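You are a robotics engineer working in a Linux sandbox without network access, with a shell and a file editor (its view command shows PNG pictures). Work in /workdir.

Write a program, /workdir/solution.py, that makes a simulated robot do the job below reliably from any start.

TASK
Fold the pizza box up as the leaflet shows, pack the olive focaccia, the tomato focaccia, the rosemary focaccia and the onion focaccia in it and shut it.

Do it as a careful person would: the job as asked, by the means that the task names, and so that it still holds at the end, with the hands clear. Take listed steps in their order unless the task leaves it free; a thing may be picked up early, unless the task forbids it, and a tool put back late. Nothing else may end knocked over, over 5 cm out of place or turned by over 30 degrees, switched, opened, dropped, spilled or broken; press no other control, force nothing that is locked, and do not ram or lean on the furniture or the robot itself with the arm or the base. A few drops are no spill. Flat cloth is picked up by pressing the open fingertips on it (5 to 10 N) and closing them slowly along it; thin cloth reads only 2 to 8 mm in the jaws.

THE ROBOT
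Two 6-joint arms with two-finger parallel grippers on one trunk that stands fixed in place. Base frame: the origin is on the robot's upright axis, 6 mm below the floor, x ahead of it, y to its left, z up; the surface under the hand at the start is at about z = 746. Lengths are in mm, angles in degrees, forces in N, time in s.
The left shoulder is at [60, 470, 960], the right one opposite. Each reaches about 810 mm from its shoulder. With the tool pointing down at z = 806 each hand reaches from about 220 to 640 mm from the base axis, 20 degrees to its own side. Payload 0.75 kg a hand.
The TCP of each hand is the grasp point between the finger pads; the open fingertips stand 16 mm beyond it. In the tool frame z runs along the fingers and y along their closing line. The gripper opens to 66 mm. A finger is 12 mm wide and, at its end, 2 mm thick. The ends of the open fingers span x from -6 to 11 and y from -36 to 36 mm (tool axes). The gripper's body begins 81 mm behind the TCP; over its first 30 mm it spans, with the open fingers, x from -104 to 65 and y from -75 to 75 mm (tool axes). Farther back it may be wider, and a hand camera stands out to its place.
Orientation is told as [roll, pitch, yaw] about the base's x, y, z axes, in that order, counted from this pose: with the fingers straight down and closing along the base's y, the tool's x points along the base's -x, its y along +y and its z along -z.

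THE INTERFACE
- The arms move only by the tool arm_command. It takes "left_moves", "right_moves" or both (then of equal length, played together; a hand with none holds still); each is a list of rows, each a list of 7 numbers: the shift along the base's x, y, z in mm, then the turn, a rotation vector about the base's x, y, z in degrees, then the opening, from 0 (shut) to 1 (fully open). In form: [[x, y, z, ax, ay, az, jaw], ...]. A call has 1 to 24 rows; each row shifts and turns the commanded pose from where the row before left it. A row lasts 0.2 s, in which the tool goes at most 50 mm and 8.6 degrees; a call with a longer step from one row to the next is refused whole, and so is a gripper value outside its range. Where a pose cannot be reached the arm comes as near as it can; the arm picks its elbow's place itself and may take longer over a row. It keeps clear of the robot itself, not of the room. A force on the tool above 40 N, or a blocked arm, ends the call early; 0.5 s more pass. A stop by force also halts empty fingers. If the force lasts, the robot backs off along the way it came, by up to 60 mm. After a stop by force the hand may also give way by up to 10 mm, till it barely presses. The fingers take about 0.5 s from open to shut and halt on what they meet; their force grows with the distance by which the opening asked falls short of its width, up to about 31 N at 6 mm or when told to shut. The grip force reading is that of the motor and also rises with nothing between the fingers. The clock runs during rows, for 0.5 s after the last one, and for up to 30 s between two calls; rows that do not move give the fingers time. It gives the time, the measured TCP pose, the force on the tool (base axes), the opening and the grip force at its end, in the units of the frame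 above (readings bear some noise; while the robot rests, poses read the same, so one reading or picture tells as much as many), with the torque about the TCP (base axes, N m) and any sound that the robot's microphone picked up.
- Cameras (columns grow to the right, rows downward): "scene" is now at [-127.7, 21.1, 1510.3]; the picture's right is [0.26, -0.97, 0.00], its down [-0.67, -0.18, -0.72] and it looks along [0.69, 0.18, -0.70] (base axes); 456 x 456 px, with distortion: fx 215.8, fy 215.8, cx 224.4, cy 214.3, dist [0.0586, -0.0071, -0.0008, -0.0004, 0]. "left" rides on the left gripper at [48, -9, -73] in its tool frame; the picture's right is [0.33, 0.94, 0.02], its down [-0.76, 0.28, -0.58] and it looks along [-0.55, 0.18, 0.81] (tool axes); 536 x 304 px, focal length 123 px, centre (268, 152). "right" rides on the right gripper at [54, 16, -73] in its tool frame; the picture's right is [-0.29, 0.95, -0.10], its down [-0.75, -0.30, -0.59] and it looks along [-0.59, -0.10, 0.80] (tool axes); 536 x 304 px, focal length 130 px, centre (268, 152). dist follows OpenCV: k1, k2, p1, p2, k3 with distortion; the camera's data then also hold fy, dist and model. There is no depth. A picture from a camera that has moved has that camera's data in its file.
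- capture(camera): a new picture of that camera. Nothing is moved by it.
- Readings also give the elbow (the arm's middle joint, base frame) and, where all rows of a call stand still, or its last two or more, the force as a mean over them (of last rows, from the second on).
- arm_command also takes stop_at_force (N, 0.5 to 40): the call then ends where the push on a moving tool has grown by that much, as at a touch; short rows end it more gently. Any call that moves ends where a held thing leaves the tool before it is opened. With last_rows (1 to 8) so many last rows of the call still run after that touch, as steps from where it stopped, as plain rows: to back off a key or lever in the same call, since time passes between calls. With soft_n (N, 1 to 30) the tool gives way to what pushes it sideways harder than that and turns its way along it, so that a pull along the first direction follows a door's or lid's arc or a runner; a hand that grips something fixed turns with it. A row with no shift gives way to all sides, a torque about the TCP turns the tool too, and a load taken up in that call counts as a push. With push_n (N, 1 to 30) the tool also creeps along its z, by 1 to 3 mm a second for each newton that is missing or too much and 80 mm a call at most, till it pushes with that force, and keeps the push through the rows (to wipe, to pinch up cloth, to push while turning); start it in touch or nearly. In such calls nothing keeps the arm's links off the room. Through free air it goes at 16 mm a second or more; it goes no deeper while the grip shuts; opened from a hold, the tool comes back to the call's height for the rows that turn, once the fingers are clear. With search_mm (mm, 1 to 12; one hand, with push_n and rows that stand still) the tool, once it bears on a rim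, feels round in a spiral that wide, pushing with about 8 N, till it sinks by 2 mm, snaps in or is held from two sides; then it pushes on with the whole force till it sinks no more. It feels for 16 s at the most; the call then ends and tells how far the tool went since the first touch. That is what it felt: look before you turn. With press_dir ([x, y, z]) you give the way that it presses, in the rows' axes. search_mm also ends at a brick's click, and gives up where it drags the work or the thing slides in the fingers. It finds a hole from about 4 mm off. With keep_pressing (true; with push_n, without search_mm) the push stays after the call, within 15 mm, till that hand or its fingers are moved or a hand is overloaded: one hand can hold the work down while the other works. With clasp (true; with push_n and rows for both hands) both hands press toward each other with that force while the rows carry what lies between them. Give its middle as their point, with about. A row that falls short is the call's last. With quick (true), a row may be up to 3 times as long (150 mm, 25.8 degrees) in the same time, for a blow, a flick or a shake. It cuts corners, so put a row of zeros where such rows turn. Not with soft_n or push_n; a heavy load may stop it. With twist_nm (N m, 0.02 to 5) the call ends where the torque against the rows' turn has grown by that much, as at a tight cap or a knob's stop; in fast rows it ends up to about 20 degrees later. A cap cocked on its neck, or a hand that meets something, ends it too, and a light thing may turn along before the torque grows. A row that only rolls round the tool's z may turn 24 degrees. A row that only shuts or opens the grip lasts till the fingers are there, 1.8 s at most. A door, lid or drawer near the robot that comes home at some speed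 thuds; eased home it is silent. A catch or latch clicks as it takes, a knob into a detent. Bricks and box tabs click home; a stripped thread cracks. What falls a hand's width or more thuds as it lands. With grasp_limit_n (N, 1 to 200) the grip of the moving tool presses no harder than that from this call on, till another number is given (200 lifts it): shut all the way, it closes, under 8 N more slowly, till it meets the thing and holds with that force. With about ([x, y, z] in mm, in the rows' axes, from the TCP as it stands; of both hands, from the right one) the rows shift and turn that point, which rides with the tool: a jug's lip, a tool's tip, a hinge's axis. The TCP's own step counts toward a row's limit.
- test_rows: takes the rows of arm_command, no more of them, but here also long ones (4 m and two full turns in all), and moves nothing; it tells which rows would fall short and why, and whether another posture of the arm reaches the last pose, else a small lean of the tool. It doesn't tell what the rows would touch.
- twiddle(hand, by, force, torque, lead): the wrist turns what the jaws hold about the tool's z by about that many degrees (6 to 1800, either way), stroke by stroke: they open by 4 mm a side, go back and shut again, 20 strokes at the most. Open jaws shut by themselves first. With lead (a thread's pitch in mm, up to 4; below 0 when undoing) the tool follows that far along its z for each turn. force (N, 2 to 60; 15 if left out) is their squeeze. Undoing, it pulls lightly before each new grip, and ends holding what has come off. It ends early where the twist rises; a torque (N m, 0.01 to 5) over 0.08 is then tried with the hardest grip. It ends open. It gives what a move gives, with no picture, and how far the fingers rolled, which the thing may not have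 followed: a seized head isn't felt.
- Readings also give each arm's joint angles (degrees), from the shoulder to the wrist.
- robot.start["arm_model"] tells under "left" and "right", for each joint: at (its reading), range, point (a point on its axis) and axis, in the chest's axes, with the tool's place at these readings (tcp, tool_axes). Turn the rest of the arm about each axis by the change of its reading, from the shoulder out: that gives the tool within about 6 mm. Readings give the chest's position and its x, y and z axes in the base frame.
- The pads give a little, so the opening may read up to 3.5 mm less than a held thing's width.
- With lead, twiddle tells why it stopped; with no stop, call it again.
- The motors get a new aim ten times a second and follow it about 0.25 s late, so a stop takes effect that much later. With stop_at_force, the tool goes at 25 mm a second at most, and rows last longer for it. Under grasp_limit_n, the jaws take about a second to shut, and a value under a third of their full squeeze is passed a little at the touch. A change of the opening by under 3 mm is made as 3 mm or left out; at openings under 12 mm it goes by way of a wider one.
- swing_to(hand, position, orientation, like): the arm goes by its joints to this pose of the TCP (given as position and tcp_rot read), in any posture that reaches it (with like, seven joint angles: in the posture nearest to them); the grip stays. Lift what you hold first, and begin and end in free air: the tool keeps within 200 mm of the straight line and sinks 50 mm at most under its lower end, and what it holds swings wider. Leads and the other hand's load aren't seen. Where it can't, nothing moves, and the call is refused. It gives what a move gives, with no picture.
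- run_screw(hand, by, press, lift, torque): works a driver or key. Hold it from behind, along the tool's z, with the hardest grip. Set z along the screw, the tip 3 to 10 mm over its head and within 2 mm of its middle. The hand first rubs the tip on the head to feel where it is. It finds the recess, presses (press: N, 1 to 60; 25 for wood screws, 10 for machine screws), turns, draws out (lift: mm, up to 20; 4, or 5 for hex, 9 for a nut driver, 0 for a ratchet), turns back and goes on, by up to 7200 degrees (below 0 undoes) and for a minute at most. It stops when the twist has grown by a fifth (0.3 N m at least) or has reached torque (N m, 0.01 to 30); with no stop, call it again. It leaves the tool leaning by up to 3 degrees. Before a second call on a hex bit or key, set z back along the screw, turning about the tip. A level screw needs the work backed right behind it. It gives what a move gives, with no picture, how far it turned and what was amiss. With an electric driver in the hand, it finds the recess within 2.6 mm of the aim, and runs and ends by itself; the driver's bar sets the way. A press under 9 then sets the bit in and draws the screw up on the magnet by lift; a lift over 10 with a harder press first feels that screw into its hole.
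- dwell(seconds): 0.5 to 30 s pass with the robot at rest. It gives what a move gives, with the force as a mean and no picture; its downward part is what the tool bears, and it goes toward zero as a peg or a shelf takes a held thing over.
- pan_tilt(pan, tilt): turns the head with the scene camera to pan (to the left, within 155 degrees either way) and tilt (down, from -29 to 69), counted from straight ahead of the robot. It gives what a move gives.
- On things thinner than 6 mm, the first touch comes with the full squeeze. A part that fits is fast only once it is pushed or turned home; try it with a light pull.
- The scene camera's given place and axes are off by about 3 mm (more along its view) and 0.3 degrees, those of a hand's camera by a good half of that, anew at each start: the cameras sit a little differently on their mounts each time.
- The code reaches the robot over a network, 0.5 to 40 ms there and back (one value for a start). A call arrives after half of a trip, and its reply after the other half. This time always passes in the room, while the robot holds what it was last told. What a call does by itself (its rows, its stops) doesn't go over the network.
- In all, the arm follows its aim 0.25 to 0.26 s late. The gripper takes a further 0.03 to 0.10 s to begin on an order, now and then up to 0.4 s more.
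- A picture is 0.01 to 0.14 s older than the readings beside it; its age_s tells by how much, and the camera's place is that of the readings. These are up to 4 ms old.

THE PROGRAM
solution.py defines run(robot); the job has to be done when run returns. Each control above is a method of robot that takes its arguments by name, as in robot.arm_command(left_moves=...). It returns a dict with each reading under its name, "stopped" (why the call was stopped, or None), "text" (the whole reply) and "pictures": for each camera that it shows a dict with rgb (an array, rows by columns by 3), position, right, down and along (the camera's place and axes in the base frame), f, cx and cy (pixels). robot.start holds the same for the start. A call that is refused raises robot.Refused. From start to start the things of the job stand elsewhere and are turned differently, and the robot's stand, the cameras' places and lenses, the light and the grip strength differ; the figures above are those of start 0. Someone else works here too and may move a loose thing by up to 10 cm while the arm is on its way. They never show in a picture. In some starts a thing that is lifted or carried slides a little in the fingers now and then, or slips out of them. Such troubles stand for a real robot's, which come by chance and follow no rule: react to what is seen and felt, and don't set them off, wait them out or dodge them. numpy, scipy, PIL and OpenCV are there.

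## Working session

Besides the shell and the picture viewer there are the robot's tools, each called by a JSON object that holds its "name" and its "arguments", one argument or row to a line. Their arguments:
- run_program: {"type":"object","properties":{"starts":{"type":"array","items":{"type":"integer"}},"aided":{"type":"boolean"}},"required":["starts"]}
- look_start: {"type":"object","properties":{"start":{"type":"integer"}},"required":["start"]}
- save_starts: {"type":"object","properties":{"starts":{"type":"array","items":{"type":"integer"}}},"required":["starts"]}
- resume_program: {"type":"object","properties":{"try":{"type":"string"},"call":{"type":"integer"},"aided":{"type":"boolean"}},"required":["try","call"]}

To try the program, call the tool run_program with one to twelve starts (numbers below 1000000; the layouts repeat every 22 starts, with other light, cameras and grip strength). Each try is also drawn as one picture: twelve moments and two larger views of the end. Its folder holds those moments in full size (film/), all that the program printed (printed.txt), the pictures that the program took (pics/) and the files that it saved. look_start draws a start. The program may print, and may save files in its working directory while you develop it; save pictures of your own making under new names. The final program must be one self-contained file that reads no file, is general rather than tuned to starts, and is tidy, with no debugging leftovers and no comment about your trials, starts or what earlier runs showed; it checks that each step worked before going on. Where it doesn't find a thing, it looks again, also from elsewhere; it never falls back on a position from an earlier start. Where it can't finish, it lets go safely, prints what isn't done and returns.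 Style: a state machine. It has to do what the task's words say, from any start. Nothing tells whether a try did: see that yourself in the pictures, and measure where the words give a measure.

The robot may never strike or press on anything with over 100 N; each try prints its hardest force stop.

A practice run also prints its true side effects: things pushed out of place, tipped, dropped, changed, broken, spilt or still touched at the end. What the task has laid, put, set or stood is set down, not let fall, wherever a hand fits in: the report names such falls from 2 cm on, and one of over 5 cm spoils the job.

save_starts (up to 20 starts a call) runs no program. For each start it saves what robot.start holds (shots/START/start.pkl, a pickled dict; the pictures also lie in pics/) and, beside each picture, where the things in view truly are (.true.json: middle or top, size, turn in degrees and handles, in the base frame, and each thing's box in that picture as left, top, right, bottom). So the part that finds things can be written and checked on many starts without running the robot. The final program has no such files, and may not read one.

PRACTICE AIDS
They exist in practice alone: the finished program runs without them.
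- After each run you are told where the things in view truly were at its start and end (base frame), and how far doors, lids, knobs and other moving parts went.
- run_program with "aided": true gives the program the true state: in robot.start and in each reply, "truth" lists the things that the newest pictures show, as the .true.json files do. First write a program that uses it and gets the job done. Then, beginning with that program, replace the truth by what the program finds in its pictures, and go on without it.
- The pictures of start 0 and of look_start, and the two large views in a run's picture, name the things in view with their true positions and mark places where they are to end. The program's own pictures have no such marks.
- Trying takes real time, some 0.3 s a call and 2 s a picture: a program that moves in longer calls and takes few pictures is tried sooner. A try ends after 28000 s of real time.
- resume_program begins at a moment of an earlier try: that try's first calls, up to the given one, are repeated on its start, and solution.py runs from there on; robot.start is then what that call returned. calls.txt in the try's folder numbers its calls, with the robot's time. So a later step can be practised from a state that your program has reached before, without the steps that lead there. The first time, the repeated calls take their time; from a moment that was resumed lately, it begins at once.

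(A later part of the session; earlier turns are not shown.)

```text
truly, at the start (base frame, mm): pizza box middle [382.0, 184.0, 746.0], turned 5.0 degrees; olive focaccia middle [551.0, -109.0, 768.0], turned 175.0 degrees; pizza box inside top [381.0, 185.0, 748.0], turned 5.0 degrees; tomato focaccia middle [562.0, -199.0, 768.0], turned 174.0 degrees; rosemary focaccia middle [473.0, -211.0, 768.0], turned -137.0 degrees; onion focaccia middle [444.0, -122.0, 768.0], turned 15.0 degrees; pizza box front wall middle [391.0, 78.0, 746.0], turned to -0.0 degrees (shut 90.0, open 0.0); pizza box back wall middle [373.0, 289.0, 746.0], turned to -0.0 degrees (shut 90.0, open 0.0); pizza box left side middle [256.0, 173.0, 746.0], turned to 0.0 degrees (shut 90.0, open 0.0); pizza box wall top middle [393.0, 51.0, 746.0], turned to -0.0 degrees (shut 90.0, open 0.0); pizza box right side middle [507.0, 195.0, 746.0], turned to 0.0 degrees (shut 90.0, open 0.0); pizza box inner wall middle [395.0, 24.0, 746.0], turned to 0.0 degrees (shut 90.0, open 0.0); pizza box left front ear middle [266.0, 66.0, 746.0], turned to -0.0 degrees (shut 90.0, open 0.0); pizza box right front ear middle [516.0, 87.0, 746.0], turned to -0.0 degrees (shut 90.0, open 0.0); pizza box left back ear middle [248.0, 278.0, 746.0], turned to 0.0 degrees (shut 90.0, open 0.0); pizza box right back ear middle [498.0, 299.0, 746.0], turned to 0.0 degrees (shut 90.0, open 0.0)
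truly, at the end (base frame, mm): pizza box middle [382.0, 32.0, 746.0], turned -2.0 degrees; pizza box wall top middle [379.0, -47.0, 794.0], turned to 93.2 degrees (shut 90.0, open 0.0); pizza box front wall middle [379.0, -50.0, 770.0], turned to 89.4 degrees (shut 90.0, open 0.0); pizza box inner wall middle [380.0, -43.0, 770.0], turned to 85.9 degrees (shut 90.0, open 0.0); pizza box lid flap middle [380.0, -38.0, 768.0], turned to 84.8 degrees (shut 90.0, open 0.0); pizza box lid middle [382.0, 39.0, 791.0], turned to 94.8 degrees (shut 90.0, open 0.0); pizza box left side middle [280.0, 35.0, 770.0], turned to 90.0 degrees (shut 90.0, open 0.0); pizza box left lid wing middle [288.0, 39.0, 773.0], turned to 99.7 degrees (shut 90.0, open 0.0); pizza box back wall middle [384.0, 114.0, 770.0], turned to 87.6 degrees (shut 90.0, open 0.0); pizza box right side middle [483.0, 29.0, 770.0], turned to 91.5 degrees (shut 90.0, open 0.0); serving board middle [523.0, -155.0, 751.0], turned -75.0 degrees; leaflet middle [665.0, 210.0, 877.0], turned -89.0 degrees
truly, parts that move: pizza box front wall turns from 90 (shut) to 0 (open) degrees: -0 at the start, -0.1 to 91.3 on the way, 89.4 at the end; pizza box back wall turns from 90 (shut) to 0 (open) degrees: -0 at the start, -1.5 to 90.7 on the way, 87.6 at the end; pizza box left side turns from 90 (shut) to 0 (open) degrees: 0 at the start, 0 to 143.7 on the way, 90 at the end; pizza box wall top turns from 90 (shut) to 0 (open) degrees: -0 at the start, -0 to 121.9 on the way, 93.2 at the end; pizza box right side turns from 90 (shut) to 0 (open) degrees: 0 at the start, 0 to 142.7 on the way, 91.5 at the end; pizza box inner wall turns from 90 (shut) to 0 (open) degrees: 0 at the start, 0 to 109.7 on the way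, 85.9 at the end; pizza box left front ear turns from 90 (shut) to 0 (open) degrees: -0 at the start, -16.4 to 153.2 on the way, 89.6 at the end; pizza box right front ear turns from 90 (shut) to 0 (open) degrees: -0 at the start, -13.8 to 149.2 on the way, 89.6 at the end
Starting over with raising the near side because the finger slipped off the near side.
Starting over with raising the near side because the finger slipped off the near side.
The box is folded, holds the four focaccias and is shut.

start 146: the program ran to its end; ended at 1310 s after 685 calls; force stops 0; side effects: none; picture: runs/115_start146/film.png
truly, at the start (base frame, mm): pizza box middle [330.0, -22.0, 751.0], turned 11.0 degrees; olive focaccia middle [466.0, -370.0, 771.0], turned -18.0 degrees; pizza box inside top [330.0, -20.0, 752.0], turned 11.0 degrees; tomato focaccia middle [376.0, -285.0, 771.0], turned -170.0 degrees; rosemary focaccia middle [370.0, -360.0, 771.0], turned -118.0 degrees; onion focaccia middle [492.0, -252.0, 771.0], turned 158.0 degrees; pizza box left side middle [207.0, -46.0, 751.0], turned to 0.0 degrees (shut 90.0, open 0.0); pizza box back wall middle [310.0, 82.0, 751.0], turned to -0.0 degrees (shut 90.0, open 0.0); pizza box front wall middle [350.0, -126.0, 751.0], turned to -0.0 degrees (shut 90.0, open 0.0); pizza box left back ear middle [187.0, 57.0, 751.0], turned to 0.0 degrees (shut 90.0, open 0.0); pizza box left front ear middle [228.0, -151.0, 751.0], turned to -0.0 degrees (shut 90.0, open 0.0); pizza box wall top middle [356.0, -152.0, 751.0], turned to -0.0 degrees (shut 90.0, open 0.0); pizza box right side middle [454.0, 2.0, 751.0], turned to 0.0 degrees (shut 90.0, open 0.0); pizza box inner wall middle [361.0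, -179.0, 751.0], turned to -0.0 degrees (shut 90.0, open 0.0); serving board middle [431.0, -315.0, 755.0], turned -85.0 degrees; pizza box right back ear middle [433.0, 106.0, 751.0], turned to 0.0 degrees (shut 90.0, open 0.0)
truly, at the end (base frame, mm): pizza box wall top middle [391.0, -62.0, 799.0], turned to 88.4 degrees (shut 90.0, open 0.0); pizza box lid flap middle [391.0, -54.0, 779.0], turned to 87.1 degrees (shut 90.0, open 0.0); pizza box front wall middle [391.0, -66.0, 775.0], turned to 89.4 degrees (shut 90.0, open 0.0); pizza box inner wall middle [391.0, -58.0, 776.0], turned to 90.7 degrees (shut 90.0, open 0.0); pizza box left lid wing middle [299.0, 22.0, 781.0], turned to 100.2 degrees (shut 90.0, open 0.0); pizza box left side middle [292.0, 18.0, 775.0], turned to 91.2 degrees (shut 90.0, open 0.0); pizza box lid middle [393.0, 23.0, 799.0], turned to 92.5 degrees (shut 90.0, open 0.0); pizza box back wall middle [394.0, 99.0, 775.0], turned to 87.5 degrees (shut 90.0, open 0.0); pizza box right side middle [494.0, 15.0, 775.0], turned to 89.6 degrees (shut 90.0, open 0.0); serving board middle [431.0, -315.0, 755.0], turned -85.0 degrees; leaflet middle [681.0, 133.0, 882.0], turned -92.0 degrees
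truly, parts that move: pizza box left side turns from 90 (shut) to 0 (open) degrees: 0 at the start, 0 to 147.2 on the way, 91.2 at the end; pizza box back wall turns from 90 (shut) to 0 (open) degrees: -0 at the start, -1.5 to 90.7 on the way, 87.5 at the end; pizza box front wall turns from 90 (shut) to 0 (open) degrees: -0 at the start, -0 to 90.5 on the way, 89.4 at the end; pizza box left back ear turns from 90 (shut) to 0 (open) degrees: 0 at the start, -25.3 to 167.9 on the way, 90.6 at the end; pizza box left front ear turns from 90 (shut) to 0 (open) degrees: -0 at the start, -25 to 150.7 on the way, 89.6 at the end; pizza box wall top turns from 90 (shut) to 0 (open) degrees: -0 at the start, -0 to 119.2 on the way, 88.4 at the end; pizza box right side turns from 90 (shut) to 0 (open) degrees: 0 at the start, 0 to 142.4 on the way, 89.6 at the end; pizza box inner wall turns from 90 (shut) to 0 (open) degrees: -0 at the start, -0 to 107.8 on the way, 90.7 at the end
Starting over with packing the focaccias because a focaccia is no longer where it was.
The box is folded, holds the four focaccias and is shut.

start 147: the program ran to its end; ended at 803 s after 388 calls; force stops 0; side effects: none; picture: runs/115_start147/film.png
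truly, at the start (base frame, mm): pizza box middle [296.0, 197.0, 745.0], turned -7.0 degrees; olive focaccia middle [396.0, -267.0, 766.0], turned 127.0 degrees; pizza box inside top [296.0, 198.0, 746.0], turned -7.0 degrees; tomato focaccia middle [295.0, -203.0, 766.0], turned -88.0 degrees; rosemary focaccia middle [412.0, -183.0, 766.0], turned 86.0 degrees; onion focaccia middle [305.0, -288.0, 766.0], turned -2.0 degrees; serving board middle [349.0, -233.0, 749.0], turned 92.0 degrees; pizza box front wall middle [283.0, 91.0, 745.0], turned to -0.0 degrees (shut 90.0, open 0.0); pizza box right front ear middle [407.0, 75.0, 745.0], turned to -0.0 degrees (shut 90.0, open 0.0); pizza box wall top middle [280.0, 64.0, 745.0], turned to -0.0 degrees (shut 90.0, open 0.0); pizza box inner wall middle [276.0, 38.0, 745.0], turned to -0.0 degrees (shut 90.0, open 0.0); pizza box right side middle [420.0, 181.0, 745.0], turned to 0.0 degrees (shut 90.0, open 0.0); pizza box left front ear middle [158.0, 105.0, 745.0], turned to -0.0 degrees (shut 90.0, open 0.0); pizza box left side middle [171.0, 212.0, 745.0], turned to 0.0 degrees (shut 90.0, open 0.0); pizza box right back ear middle [433.0, 286.0, 745.0], turned to 0.0 degrees (shut 90.0, open 0.0); pizza box back wall middle [308.0, 302.0, 745.0], turned to -0.0 degrees (shut 90.0, open 0.0)
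truly, at the end (base frame, mm): pizza box middle [367.0, -22.0, 781.0], turned 165.0 degrees; olive focaccia middle [396.0, -267.0, 766.0], turned 127.0 degrees; pizza box inside top [367.0, -20.0, 780.0], turned 165.0 degrees; tomato focaccia middle [295.0, -203.0, 766.0], turned -88.0 degrees; rosemary focaccia middle [411.0, -183.0, 766.0], turned 86.0 degrees; onion focaccia middle [305.0, -288.0, 766.0], turned -2.0 degrees; serving board middle [349.0, -233.0, 749.0], turned 92.0 degrees; pizza box inner wall middle [328.0, -158.0, 832.0], turned to 0.0 degrees (shut 90.0, open 0.0); pizza box lid flap middle [444.0, 270.0, 765.0], turned to -1.4 degrees (shut 90.0, open 0.0); pizza box right lid wing middle [308.0, 209.0, 765.0], turned to -0.9 degrees (shut 90.0, open 0.0); pizza box wall top middle [334.0, -138.0, 814.0], turned to -0.5 degrees (shut 90.0, open 0.0); pizza box lid middle [419.0, 177.0, 772.0], turned to 2.0 degrees (shut 90.0, open 0.0); pizza box front wall middle [341.0, -118.0, 797.0], turned to -40.2 degrees (shut 90.0, open 0.0); pizza box right back ear middle [277.0, 110.0, 759.0], turned to 0.7 degrees (shut 90.0, open 0.0); pizza box right front ear middle [223.0, -96.0, 759.0], turned to -0.4 degrees (shut 90.0, open 0.0); pizza box back wall middle [393.0, 80.0, 780.0], turned to 2.8 degrees (shut 90.0, open 0.0)
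truly, parts that move: pizza box front wall turns from 90 (shut) to 0 (open) degrees: -0 at the start, -40.3 to 2 on the way, -40.2 at the end; pizza box right front ear turns from 90 (shut) to 0 (open) degrees: -0 at the start, -13.3 to -0 on the way, -0.4 at the end; pizza box wall top turns from 90 (shut) to 0 (open) degrees: -0 at the start, -0.5 to 0.4 on the way, -0.5 at the end; pizza box inner wall turns from 90 (shut) to 0 (open) degrees: -0 at the start, -0 to -0 on the way, 0 at the end; pizza box right side turns from 90 (shut) to 0 (open) degrees: 0 at the start, 0 to 142.5 on the way, 34.5 at the end; pizza box left front ear turns from 90 (shut) to 0 (open) degrees: -0 at the start, -31.4 to 0.1 on the way, -14.3 at the end; pizza box left side turns from 90 (shut) to 0 (open) degrees: 0 at the start, 0 to 149.4 on the way, 84.2 at the end; pizza box right back ear turns from 90 (shut) to 0 (open) degrees: 0 at the start, -13.5 to 0.8 on the way, 0.7 at the end
Starting over with raising the near side because the finger slipped off the near side.
Starting over with folding in the near front ear because the left hand missed the card.
Starting over with folding in the near front ear because the box was not recognised.
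Starting over with folding in the near front ear because the box was not recognised.
Starting over with folding in the near front ear because the box was not recognised.
Starting over with folding in the near front ear because the box was not recognised.
Stopped because the box was not recognised. Not done: folding in the near front ear, folding in the far front ear, creasing the front wall, bending up the inner wall, rolling the front wall over, folding in the far back ear, folding in the near back ear, raising the back wall, folding in the far wing, folding in the near wing, folding in the flap, packing the focaccias, shutting the lid.

start 148: the program ran to its end; ended at 1358 s after 695 calls; force stops 0; side effects: none; picture: runs/115_start148/film.png
truly, at the start (base frame, mm): pizza box middle [402.0, 67.0, 750.0], turned 5.0 degrees; olive focaccia middle [311.0, -193.0, 771.0], turned 98.0 degrees; pizza box inside top [402.0, 69.0, 752.0], turned 5.0 degrees; tomato focaccia middle [286.0, -312.0, 771.0], turned 86.0 degrees; rosemary focaccia middle [375.0, -297.0, 771.0], turned -17.0 degrees; onion focaccia middle [391.0, -230.0, 771.0], turned 49.0 degrees; serving board middle [341.0, -256.0, 755.0], turned -9.0 degrees; pizza box left side middle [277.0, 57.0, 750.0], turned to 0.0 degrees (shut 90.0, open 0.0); pizza box left front ear middle [286.0, -50.0, 750.0], turned to -0.0 degrees (shut 90.0, open 0.0); pizza box left back ear middle [268.0, 161.0, 750.0], turned to 0.0 degrees (shut 90.0, open 0.0); pizza box front wall middle [411.0, -38.0, 750.0], turned to -0.0 degrees (shut 90.0, open 0.0); pizza box back wall middle [393.0, 173.0, 750.0], turned to -0.0 degrees (shut 90.0, open 0.0); pizza box wall top middle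 [413.0, -65.0, 750.0], turned to -0.0 degrees (shut 90.0, open 0.0); pizza box inner wall middle [416.0, -92.0, 750.0], turned to -0.0 degrees (shut 90.0, open 0.0); pizza box left lid wing middle [269.0, 266.0, 750.0], turned to 0.0 degrees (shut 90.0, open 0.0); pizza box right side middle [527.0, 78.0, 750.0], turned to 0.0 degrees (shut 90.0, open 0.0)
truly, at the end (base frame, mm): pizza box middle [416.0, 31.0, 750.0], turned -16.0 degrees; pizza box wall top middle [394.0, -45.0, 798.0], turned to 88.9 degrees (shut 90.0, open 0.0); pizza box lid flap middle [396.0, -37.0, 779.0], turned to 87.2 degrees (shut 90.0, open 0.0); pizza box front wall middle [393.0, -48.0, 774.0], turned to 89.4 degrees (shut 90.0, open 0.0); pizza box inner wall middle [395.0, -41.0, 775.0], turned to 90.2 degrees (shut 90.0, open 0.0); pizza box left lid wing middle [327.0, 60.0, 780.0], turned to 100.7 degrees (shut 90.0, open 0.0); pizza box lid middle [418.0, 37.0, 798.0], turned to 92.4 degrees (shut 90.0, open 0.0); pizza box left side middle [318.0, 59.0, 774.0], turned to 89.5 degrees (shut 90.0, open 0.0); pizza box left back ear middle [366.0, 127.0, 774.0], turned to 89.4 degrees (shut 90.0, open 0.0); pizza box back wall middle [439.0, 110.0, 774.0], turned to 87.4 degrees (shut 90.0, open 0.0); serving board middle [341.0, -256.0, 755.0], turned -9.0 degrees; pizza box right side middle [513.0, 2.0, 774.0], turned to 89.5 degrees (shut 90.0, open 0.0); leaflet middle [703.0, 84.0, 881.0], turned -76.0 degrees
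truly, parts that move: pizza box left side turns from 90 (shut) to 0 (open) degrees: 0 at the start, 0 to 148.6 on the way, 89.5 at the end; pizza box left front ear turns from 90 (shut) to 0 (open) degrees: -0 at the start, -28.6 to 154.2 on the way, 89.6 at the end; pizza box left back ear turns from 90 (shut) to 0 (open) degrees: 0 at the start, -29 to 169.6 on the way, 89.4 at the end; pizza box front wall turns from 90 (shut) to 0 (open) degrees: -0 at the start, -0 to 90.6 on the way, 89.4 at the end; pizza box back wall turns from 90 (shut) to 0 (open) degrees: -0 at the start, -1.4 to 90.7 on the way, 87.4 at the end; pizza box wall top turns from 90 (shut) to 0 (open) degrees: -0 at the start, -0 to 116.1 on the way, 88.9 at the end; pizza box inner wall turns from 90 (shut) to 0 (open) degrees: -0 at the start, -0 to 108.8 on the way, 90.2 at the end; pizza box left lid wing turns from 90 (shut) to 0 (open) degrees: 0 at the start, 0 to 172 on the way, 100.7 at the end
Starting over with folding in the far wing because the far wing did not fold flat.
The box is folded, holds the four focaccias and is shut.

start 149: the program ran to its end; ended at 1263 s after 647 calls; force stops 0; side effects: none; picture: runs/115_start149/film.png
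truly, at the start (base frame, mm): pizza box middle [295.0, 101.0, 733.0], turned -6.0 degrees; olive focaccia middle [474.0, -308.0, 753.0], turned -104.0 degrees; pizza box inside top [295.0, 102.0, 734.0], turned -6.0 degrees; tomato focaccia middle [395.0, -283.0, 753.0], turned 128.0 degrees; rosemary focaccia middle [436.0, -403.0, 753.0], turned 91.0 degrees; onion focaccia middle [363.0, -382.0, 753.0], turned -150.0 degrees; pizza box right front ear middle [409.0, -18.0, 733.0], turned to -0.0 degrees (shut 90.0, open 0.0); pizza box front wall middle [285.0, -5.0, 733.0], turned to -0.0 degrees (shut 90.0, open 0.0); pizza box right side middle [420.0, 89.0, 733.0], turned to 0.0 degrees (shut 90.0, open 0.0); pizza box wall top middle [282.0, -32.0, 733.0], turned to -0.0 degrees (shut 90.0, open 0.0); pizza box inner wall middle [279.0, -59.0, 733.0], turned to -0.0 degrees (shut 90.0, open 0.0); serving board middle [416.0, -340.0, 737.0], turned -12.0 degrees; pizza box right back ear middle [430.0, 193.0, 733.0], turned to 0.0 degrees (shut 90.0, open 0.0); pizza box back wall middle [305.0, 206.0, 733.0], turned to -0.0 degrees (shut 90.0, open 0.0); pizza box left back ear middle [180.0, 217.0, 733.0], turned to 0.0 degrees (shut 90.0, open 0.0); pizza box right lid wing middle [430.0, 298.0, 733.0], turned to 0.0 degrees (shut 90.0, open 0.0)
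truly, at the end (base frame, mm): pizza box middle [397.0, 18.0, 733.0], turned -3.0 degrees; pizza box wall top middle [393.0, -60.0, 781.0], turned to 90.8 degrees (shut 90.0, open 0.0); pizza box front wall middle [393.0, -64.0, 757.0], turned to 89.4 degrees (shut 90.0, open 0.0); pizza box lid flap middle [393.0, -52.0, 760.0], turned to 86.7 degrees (shut 90.0, open 0.0); pizza box inner wall middle [393.0, -57.0, 757.0], turned to 88.4 degrees (shut 90.0, open 0.0); pizza box left lid wing middle [303.0, 27.0, 762.0], turned to 100.7 degrees (shut 90.0, open 0.0); pizza box lid middle [397.0, 25.0, 780.0], turned to 93.0 degrees (shut 90.0, open 0.0); pizza box left side middle [295.0, 23.0, 757.0], turned to 89.6 degrees (shut 90.0, open 0.0); pizza box back wall middle [401.0, 101.0, 757.0], turned to 87.5 degrees (shut 90.0, open 0.0); pizza box right side middle [498.0, 13.0, 757.0], turned to 89.6 degrees (shut 90.0, open 0.0); serving board middle [416.0, -340.0, 737.0], turned -12.0 degrees; leaflet middle [724.0, 181.0, 864.0], turned -101.0 degrees
truly, parts that move: pizza box right front ear turns from 90 (shut) to 0 (open) degrees: -0 at the start, -17.2 to 144.8 on the way, 89.6 at the end; pizza box front wall turns from 90 (shut) to 0 (open) degrees: -0 at the start, -0 to 92.9 on the way, 89.4 at the end; pizza box right side turns from 90 (shut) to 0 (open) degrees: 0 at the start, 0 to 144.1 on the way, 89.6 at the end; pizza box wall top turns from 90 (shut) to 0 (open) degrees: -0 at the start, -0 to 123.7 on the way, 90.8 at the end; pizza box inner wall turns from 90 (shut) to 0 (open) degrees: -0 at the start, -0 to 109.8 on the way, 88.4 at the end; pizza box right back ear turns from 90 (shut) to 0 (open) degrees: 0 at the start, -17.5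 to 164.6 on the way, 90.6 at the end; pizza box back wall turns from 90 (shut) to 0 (open) degrees: -0 at the start, -1.5 to 90.7 on the way, 87.5 at the end; pizza box left back ear turns from 90 (shut) to 0 (open) degrees: 0 at the start, -28.5 to 164.7 on the way, 90.4 at the end
The box is folded, holds the four focaccias and is shut.

start 150: the program ran to its end; ended at 1383 s after 721 calls; force stops 0; side effects: none; picture: runs/115_start150/film.png
truly, at the start (base frame, mm): pizza box middle [354.0, 173.0, 740.0], turned -6.0 degrees; olive focaccia middle [420.0, -233.0, 761.0], turned 148.0 degrees; pizza box inside top [354.0, 174.0, 741.0], turned -6.0 degrees; tomato focaccia middle [311.0, -181.0, 761.0], turned 60.0 degrees; rosemary focaccia middle [356.0, -283.0, 761.0], turned 36.0 degrees; onion focaccia middle [382.0, -140.0, 761.0], turned 86.0 degrees; pizza box front wall middle [343.0, 68.0, 740.0], turned to -0.0 degrees (shut 90.0, open 0.0); pizza box wall top middle [339.0, 40.0, 740.0], turned to -0.0 degrees (shut 90.0, open 0.0); pizza box inner wall middle [337.0, 14.0, 740.0], turned to -0.0 degrees (shut 90.0, open 0.0); pizza box left front ear middle [218.0, 80.0, 740.0], turned to -0.0 degrees (shut 90.0, open 0.0); serving board middle [370.0, -204.0, 744.0], turned 125.0 degrees; pizza box right front ear middle [467.0, 52.0, 740.0], turned to -0.0 degrees (shut 90.0, open 0.0); pizza box left side middle [229.0, 187.0, 740.0], turned to 0.0 degrees (shut 90.0, open 0.0); pizza box right side middle [479.0, 159.0, 740.0], turned to 0.0 degrees (shut 90.0, open 0.0); pizza box back wall middle [366.0, 278.0, 740.0], turned to -0.0 degrees (shut 90.0, open 0.0); pizza box left back ear middle [241.0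, 291.0, 740.0], turned to 0.0 degrees (shut 90.0, open 0.0)
truly, at the end (base frame, mm): pizza box middle [416.0, 33.0, 740.0], turned -16.0 degrees; pizza box wall top middle [394.0, -43.0, 788.0], turned to 88.6 degrees (shut 90.0, open 0.0); pizza box lid flap middle [396.0, -35.0, 768.0], turned to 87.0 degrees (shut 90.0, open 0.0); pizza box front wall middle [393.0, -46.0, 764.0], turned to 89.4 degrees (shut 90.0, open 0.0); pizza box inner wall middle [395.0, -39.0, 764.0], turned to 90.5 degrees (shut 90.0, open 0.0); pizza box left lid wing middle [327.0, 63.0, 769.0], turned to 99.9 degrees (shut 90.0, open 0.0); pizza box lid middle [418.0, 39.0, 788.0], turned to 92.6 degrees (shut 90.0, open 0.0); pizza box left side middle [318.0, 61.0, 764.0], turned to 89.5 degrees (shut 90.0, open 0.0); serving board middle [370.0, -204.0, 744.0], turned 125.0 degrees; pizza box back wall middle [439.0, 112.0, 764.0], turned to 87.4 degrees (shut 90.0, open 0.0); pizza box right side middle [513.0, 4.0, 764.0], turned to 89.5 degrees (shut 90.0, open 0.0); leaflet middle [690.0, 105.0, 871.0], turned -95.0 degrees
truly, parts that move: pizza box front wall turns from 90 (shut) to 0 (open) degrees: -0 at the start, -0 to 91.2 on the way, 89.4 at the end; pizza box wall top turns from 90 (shut) to 0 (open) degrees: -0 at the start, -0 to 116.6 on the way, 88.6 at the end; pizza box inner wall turns from 90 (shut) to 0 (open) degrees: -0 at the start, -0 to 109.7 on the way, 90.5 at the end; pizza box left front ear turns from 90 (shut) to 0 (open) degrees: -0 at the start, -29.3 to 150.9 on the way, 89.6 at the end; pizza box right front ear turns from 90 (shut) to 0 (open) degrees: -0 at the start, -12.8 to 148 on the way, 89.6 at the end; pizza box left side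 turns from 90 (shut) to 0 (open) degrees: 0 at the start, 0 to 149 on the way, 89.5 at the end; pizza box right side turns from 90 (shut) to 0 (open) degrees: 0 at the start, 0 to 142.2 on the way, 89.5 at the end; pizza box back wall turns from 90 (shut) to 0 (open) degrees: -0 at the start, -1.5 to 90.7 on the way, 87.4 at the end
Starting over with raising the near side because the finger slipped off the near side.
The box is folded, holds the four focaccias and is shut.
```

```bash
cd /workdir && ls runs/115_start147/pics | grep png | sed 's/.png//; s/_left/l/; s/_right/r/; s/_scene/s/' | awk '$1+0>55' | tr '\n' ' '; echo; sed -n 56,214p src/j_skills.py; sed -n 1,62p src/g_strokes.py
```

```text
059r 062r 064r 068r 072l 073r 074s 077r 078s 092l 093r 094s 100l 101r 102s 105r 106s 150l 153l 154r 155s 158l 159s 172l 173r 174s 177r 178s 209l 210r 211s 214l 219l 220r 221s 226l 227s 238l 239r 240s 243r 244s 284l 289l 290r 291s 294s 296l 299l 300r 301s 304l 305s 312l 313r 314s 317r 320l 321r 322s 324s 326r 329l 330r 331s 333s 335l 336r 337s 339r 342l 343r 344s 346s 348r 351l 352r 353s 355s 357l 358r 359s 361r 364l 365r 366s 368s 370r 373l 374r 375s 377s 379l 380r 381s 383r 386l 387r 388s 390s 392r 395l 396r 397s 399s 401l 402r 403s 405r 408l 409r 410s 412s 414r 417l 418r 419s 421s 
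    def withdraw(self):
        """Takes the load off both hands, opens them and backs them out of the work one after the other."""
        arms = self.arms
        arms.play({h: arms.steps(h, [arms[h].pose], push=ZERO) for h in SIDE})
        for hand in SIDE:
            arm = arms[hand]
            if hand in self.busy:
                self.busy.remove(hand)
                arms.move(hand, jaw=min(1, arm.width / OPENING + 0.25))
                arms.move(hand, drawn_back(arm.goal, 50), raised(drawn_back(arm.goal, 70), 30), speed=8)

    def shifting_path(self, target):
        """Places of the box on its way to a target, round the things in between."""
        shares = np.linspace(0, 1, 9)
        straight = np.array([blend(self.box.pose, target, s) for s in shares])
        bows = np.array(list(itertools.product((0, -25, -50, -80, 25), (0, 25, 50, -25), [0])))
        paths = frame(p=bows[:, None] * np.sin(np.pi * shares)[:, None]) @ straight
        rims = apply(paths, apply(inverse(self.box.pose), self.box.balls()[:, :3]))
        costs = cramp(self.room.gap(np.insert(rims, 3, 5, -1))) + excess(BODY_FRONT + 10 - rims[..., 0].min(-1))
        return paths[(costs.max(1) + np.linalg.norm(bows, axis=1) / 5).argmin(), 1:]

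    def shove(self, path):
        """Moves the fingertips of both hands in step, so that the blank under them passes through a row of places."""
        arms = self.arms
        tracks = {h: apply(np.array([self.box.pose, *path]) @ inverse(self.box.pose) @ arms[h].goal, TIP) for h in SIDE}
        far = max(np.linalg.norm(np.diff(track, axis=0), axis=1).sum() for track in tracks.values())
        shares, knots = np.linspace(0, 1, int(far / 9) + 3)[1:], np.linspace(0, 1, len(path) + 1)
        arms.play({h: [(tip_at(place, arms[h].goal[:3, :3]), 0.0, arms[h].push) for place in interp1d(knots, track, axis=0)(shares)]
                   for h, track in tracks.items()})
        self.box = Box(path[-1], self.box.angle)

    def drag(self, target):
        """Slides the flat blank over the table with a fingertip of each hand on it."""
        arms = self.arms
        spots = {"right": [(0, -110), (-50, -110), (-50, -160)], "left": [(0, 190), (0, 240), (-50, 200), (50, 240)]}
        for hand in spots:
            avoid = self.other_arm(hand)[:None if self.busy else 0]
            self.land(hand, self.pressing_pose(hand, spots[hand], avoid, [target]), 0, 70)
            arms.move(hand, raised(arms[hand].pose, -5), push=-4 * EZ)
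        self.shove(self.shifting_path(target))
        self.box = self.glance(SIDE)
        with contextlib.suppress(Trouble):
            self.shove(target[None])
        self.let_go(*SIDE)

    def hold_front(self):
        """Takes the finished front wall between the right fingers."""
        if "right" not in self.busy:
            grip = self.easiest("right", [front_grip(self.box, lean) for lean in GRIP_LEANS], lambda pose: [pose])
            self.approach("right", drawn_back(grip, 55), 0.6)
            self.arms.reach("right", grip, speed=15)
            self.arms.move("right", jaw=0)
            if not 5 < self.arms["right"].width < 14:
                raise Trouble("the front wall is not between the fingers")
            self.arms.move("right", push=-8 * EZ)

    def release_front(self):
        if "right" in self.busy:
            self.arms.move("right", self.arms["right"].pose, jaw=0.5, push=ZERO)
            self.let_go("right")

    def slide(self, target):
        """Slides the box over the table by a standing side."""
        self.release_front()
        arms, box = self.arms, self.box
        moves, options = self.shifting_path(target) @ inverse(box.pose), []
        ends = [end for name, end in ENDS.items() if box.angle[f"{name} side"] > 60]
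        for hand, end, along, pitch, lean, flip in itertools.product(SIDE, ends, (-35, 0, 35), (0, 15, 30), (6, -6), (0, 180)):
            grip = side_grip(box, end, along, -SIDE[hand] * pitch, lean) @ frame(rz(flip))
            cost = effort(self.room, hand, np.array([grip, *moves @ grip]), 0.7) + cramp(gap(hull(hand, grip)[14:], box.balls()))
            options.append((cost + pitch / 15 + abs(along) / 30 - lean / 3 + abs(joints_for(hand, grip)[5]) / 60, hand, grip))
        _, hand, grip = min(options, key=lambda option: option[0])
        self.park(OTHER[hand])
        self.approach(hand, raised(grip, 50), 0.7)
        arms.reach(hand, grip, speed=15)
        arms.pinch(hand)
        note('side grip', hand, cost=_)
        arms.reach(hand, *moves @ arms[hand].pose, speed=12)
        self.box = Box(target, box.angle)
        arms.move(hand, jaw=0.6)
        self.let_go(hand)

    def pry(self, name, top=50):
        """Presses a pad against the edge of a flat side and takes it up by friction, so that it stays off the table.

        Returns the crease as it was felt, and the angle reached."""
        arms, box, arm, holder = self.arms, self.box, self.arms["left"], self.arms["right"]
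        out, crease, length = PANELS[name].out, PANELS[name].crease + PRYING_SPOT, SIDE_HEIGHT
        lifting = 156 * CREASE_MOMENT / length
        squeeze, held = 3 * lifting, holder.push

        def felt():
            return apply(inverse(box.pose), arm.tip(prying_tool(name)[1]))

        def go(place, push, speed=3):
            arms.play({"left": arms.steps("left", [prying_pose(box, name, place)], push=box.way(push), speed=speed),
                       "right": arms.steps("right", [], push=held + box.way(-0.7 * (push @ out) * out))})

        self.land("left", prying_pose(box, name, crease + (length + 10) * out - CARD / 2 * EZ), 1)
        crease[2] = felt()[2]
        for before, height in ((12, 5), (9, 2.6), (6.5, 1.4), (3.5, 0.8)):
            go(crease + (length + before) * out + height * EZ, ZERO, 2)
            note(f'glide {(felt()-crease)@out-length:.1f} {felt()[2]-crease[2]:.1f}', 'left')
            if 5 < before < 10:
                arm.learn()
        anchor = holder.tip()
        for share in (0.4, 0.5, 0.6, 0.7, 0.8):
            reach = (felt() - crease) @ out
            go(crease + reach * out, -share * squeeze * out - EZ)
            note(f'glide {(felt()-crease)@out-length:.1f} {felt()[2]-crease[2]:.1f}', 'left')
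            if share > 0.4 and reach - (felt() - crease) @ out < 0.7:
                break
        go(crease + (felt() - crease) @ out * out, -squeeze * out - EZ)
        crease[:2] = (felt() - length * out)[:2]
        note(f'edge {felt()[2]-crease[2]:.1f}', 'left', crease=crease)
        lead, radius, reached = 1.5, length, 0.0
        for angle in np.array([0.15, 0.4, 0.7, 1]) * top:
            ray, across = out * cosd(angle) + EZ * sind(angle), EZ * cosd(angle) - out * sind(angle)
            go(crease + radius * ray + lead * across, lifting * min(1, angle / 16) * across - squeeze * ray, length / 16)
            off = felt() - crease
            note(f'pry {angle:.0f} {off@ray-length:.0f},{off@across:.0f}', 'left')
            if np.hypot(off @ out, off[2]) < length - 14 or box.way(ray) @ arm.force < 0.3 * squeeze:
                break
            reached = atan2d(off[2], off @ out)
            lead, radius = np.clip(lead - 0.6 * off @ across, -3, 8), min(radius, off @ ray + 3)
        go(crease + (length + 12) * out + (off[2] + 8) * EZ, ZERO, 7)
        return crease + CARD / 2 * EZ + (holder.tip() - anchor) @ box.way(out) * out, reached

    def fold_side(self, name, over=152):
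        arms, box, out = self.arms, self.box, PANELS[name].out
        crease, start = PANELS[name].crease + PRYING_SPOT, box.angle[name] - 3
        work = np.vstack([sweep("left", [side_stroke(box, name, crease, a)[0] for a in (46, 90, over)]),
                          [[*apply(box.pose, 90 * out + [0, y, 20]), 10] for y in (-90, -125)]])
        self.hold("right", self.pressing_pose("right", [(-45 * out[0], -96), (-22 * out[0], -104), (0, -112)], work), 27)
        if start < 12:
            crease, reached = self.pry(name)
            note(f'reached {reached:.0f}', 'right')
            if reached < 28:
                raise Trouble(f"the finger slipped off the {name}")
            start = 0.6 * reached - 8
        stroke = functools.partial(side_stroke, box, name, crease)
        outside = frame(p=box.way(12 * out)) @ stroke(start)[0]
        if "left" not in self.busy:
            self.approach("left", raised(outside, 60), 1)
        arms.move("left", outside, speed=8)
        angles = [start] + [a for a in (50, 70, 90, 112, 134, over, over) if a > start]
        arms.follow("left", [[stroke(t) for t in (a, (a + b) / 2, b)] for a, b in zip(angles, angles[1:])])
        arms.wait(3)
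        back = [stroke(t)[0] for t in (over, 120, 100, 82, 66)]
        arms.move("left", *back, raised(back[-1], 25), push=ZERO, speed=7)
        self.let_go(*SIDE)

    def ear_stroke(self, hand, name):
        """Maps the angle of an ear to the easiest pose of the hand that pushes it."""
        avoid = self.other_arm(hand)[:None if OTHER[hand] in self.busy else 0]
        options, costs = attitudes(hand, apply(self.box.pose, PANELS[name].crease))
        poses = np.array([[ear_pose(self.box, name, R, *at) for at in ((0, 14), (90, 0), (155, 0))] for R in options])
        return functools.partial(ear_pose, self.box, name, options[(costs + self.crowding(hand, poses, 0, avoid).max(1)).argmin()])



# ---------------------------------------------------------------- where the hands go to work the card
# A stroke maps the progress of a fold to the tool's pose, its opening and the load that it has to exert.

CREASE_MOMENT = 1.72
SIDE_HEIGHT = 48.3
PRYING_SPOT = -45 * EY
GRIP_LEANS = (12, 18, 24, 6, 0)
ROLL_LEANS = ((12, 10), (12, 3), (24, 17), (24, 10), (24, 3), (12, -4))
SLOTS = ((36, 35), (-38, 35), (36, -34), (-38, -34))


def legs(stroke, stops):
    """Cuts a stroke at the stops into legs for Arms.follow."""
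    return [[stroke(t) for t in ((a + b) / 2, b)] for a, b in zip(stops, stops[1:])]


def prying_tool(name):
    """The left tool's attitude with one pad facing the edge of a side, and that pad."""
    out = PANELS[name].out
    R = attitude(90, 8, atan2d(-out[1], -out[0]))
    return R, pad(np.sign(R[:, 1] @ out))


def prying_pose(box, name, place):
    return box.pose @ tip_at(place, *prying_tool(name))


def side_stroke(box, name, crease, angle):
    """A pad pushes a side over."""
    out = PANELS[name].out
    ray, across = out * cosd(angle) + EZ * sind(angle), EZ * cosd(angle) - out * sind(angle)
    if angle < 82:
        height = np.clip(SIDE_HEIGHT * sind(angle) - 14, 2, 34)
        place = SIDE_HEIGHT * ray - (SIDE_HEIGHT * sind(angle) - height) * (EZ + 0.14 * out)
        load = 6 * across - np.clip((65 - angle) / 6, 0, 6) * ray
    else:
        place, load = 35 * ray, 7.5 * across
    return prying_pose(box, name, crease + place - CARD / 2 * across + 25 * EY), 1.0, box.way(load)


def ear_pose(box, name, R, angle, off=0.0):
    """The shut fingers, in attitude R, lie against the outer face of an ear."""
    panel, T = PANELS[name], box.folded({name: angle}).place(name)
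    flank = FINGERS @ R.T
    flank = flank[flank[:, 2] < 24] @ T[:3, :3]
    radius = np.clip(42 - np.average(flank @ panel.out, weights=np.exp(flank @ (EZ - 0.2 * panel.out) / 2)), 30, 56)
    place = panel.crease + radius * panel.out - 4 * np.sign(panel.crease[0]) * EX - (CARD / 2 + flank[:, 2].max() + off) * EZ
    return tip_at(apply(T, place), R)


def side_grip(box, end, along, pitch, lean):
    """A standing side is between the fingers."""
    return box.pose @ tip_at([(102 + lean / 3) * end, along, 24], rx(pitch) @ attitude(90, lean, 90 + 90 * end))


def tipping_stroke(box, end, angle):
    """A grip on a side swings the base up about the front crease."""
    swing = about(rx(angle), PANELS["front"].crease)
    pose = tip_at(apply(swing, [104 * end, 55, 24]), rx(0.45 * angle - 15) @ attitude(90, 6, 90 + 90 * end))
    return box.pose @ pose, 0.0, box.way(min(4, angle / 4) * swing[:3, 2])
```

View /workdir/runs/115_start147/film.png

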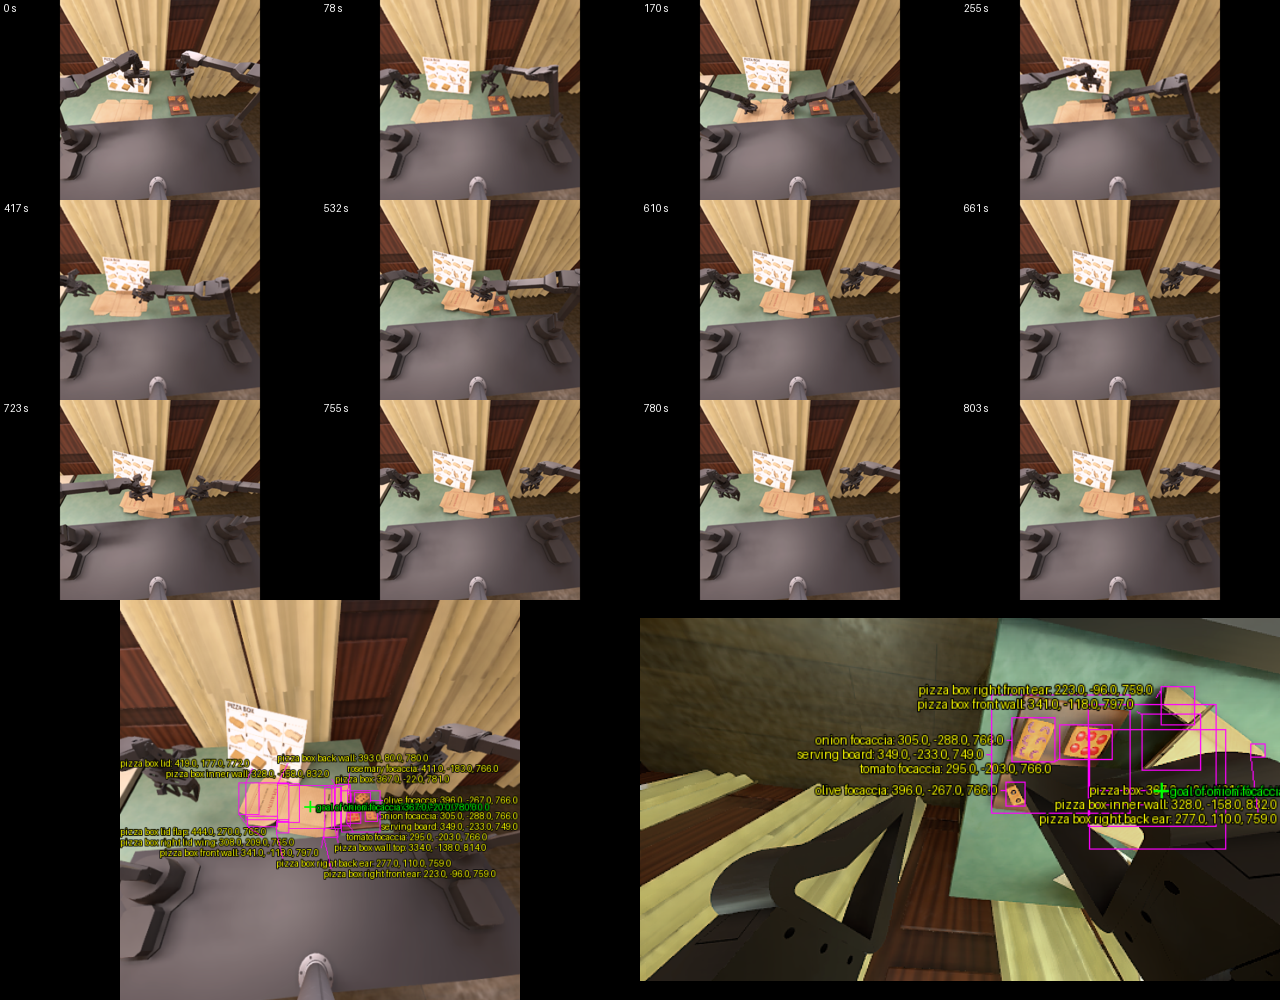

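```bash
cd /workdir && ls && cmp solution.py final_115.py && echo same && wc -l solution.py && ls runs 2>/dev/null | tail -20
```

```text
__pycache__
a.txt
b.txt
bd.py
cal0.py
cal1.py
cal2.py
cal3.py
cam.py
crops.pkl
det.py
ed.py
f114.py
fe.py
final.py
final_086.py
final_092.py
final_105.py
final_115.py
fit0.py
fk.py
fk2.py
fk3.py
fk4.py
fl.py
fn.py
fn2.py
fn3.py
fn4.py
food.pkl
food2.pkl
fs.py
fv.py
fw.py
fx.py
fx0.py
fx2.py
fx3.py
fx4.py
geo_truth.py
handview.py
kin0.py
le.py
leaf.py
lg.py
lib0.py
lk.py
logs.py
looks
lv.py
mk.sh
mkfood.py
mkfood2.py
mklook.py
mkp.sh
mkq.sh
mkrooms.py
mont.py
mv.py
off.py
old
oor.py
pc.py
peek.py
pics
plan0.py
pm.py
res.py
rooms.pkl
runs
seq.py
shots
show.sh
sim.py
solution.py
src
src_065
src_066
src_069
src_079
src_081
src_084
src_085
src_090
src_092
src_104
src_115
standing.txt
standup.txt
start0
stiff.py
summ.py
summ2.py
t.py
t2.py
t3.py
topview.py
trk.py
trk2.py
trk3.py
true_poses.pkl
tv.py
up0.py
up1.py
up2.py
up3.py
upright.pkl
vv.py
same
2035 solution.py
107_start234
108_start231
109_start233
110_start231
111_start231
112_start233
113_start224
114_start231
115_start139
115_start140
115_start141
115_start142
115_start143
115_start144
115_start145
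115_start146
115_start147
115_start148
115_start149
115_start150
```

```bash
cd /workdir && cat pm.py && python3 pm.py 115_147 238:302
```

```text
"""pm.py RUNDIR from to [cams]: montage of a run's pics"""
import sys,glob,os,json,numpy as np,cv2
from PIL import Image
d=glob.glob(f'/workdir/runs/{sys.argv[1].replace("_","_start")}')[0];W=eval('np.r_[%s]'%sys.argv[2]);ims=[]
for f in sorted(glob.glob(d+'/pics/*.png')):
    n,c=os.path.basename(f)[:-4].split('_')
    if int(n) in W and (len(sys.argv)<4 or c[0] in sys.argv[3]):
        im=np.array(Image.open(f).convert('RGB'))
        if c=='scene': im=cv2.resize(im[160:330,100:400],(536,304),interpolation=cv2.INTER_CUBIC)
        else: im=im[::-1,::-1]
        im=(255*(im/255.)**.8).astype('uint8').copy();cv2.putText(im,f'{n} {c}',(4,296),0,.55,(255,255,0),2);ims.append(im)
print(d,len(ims));ims+=[ims[0]*0]*(-len(ims)%3)
Image.fromarray(np.vstack([np.hstack(ims[i:i+3]) for i in range(0,len(ims),3)])).save('/workdir/pics/m.png')
/workdir/runs/115_start147 14
```

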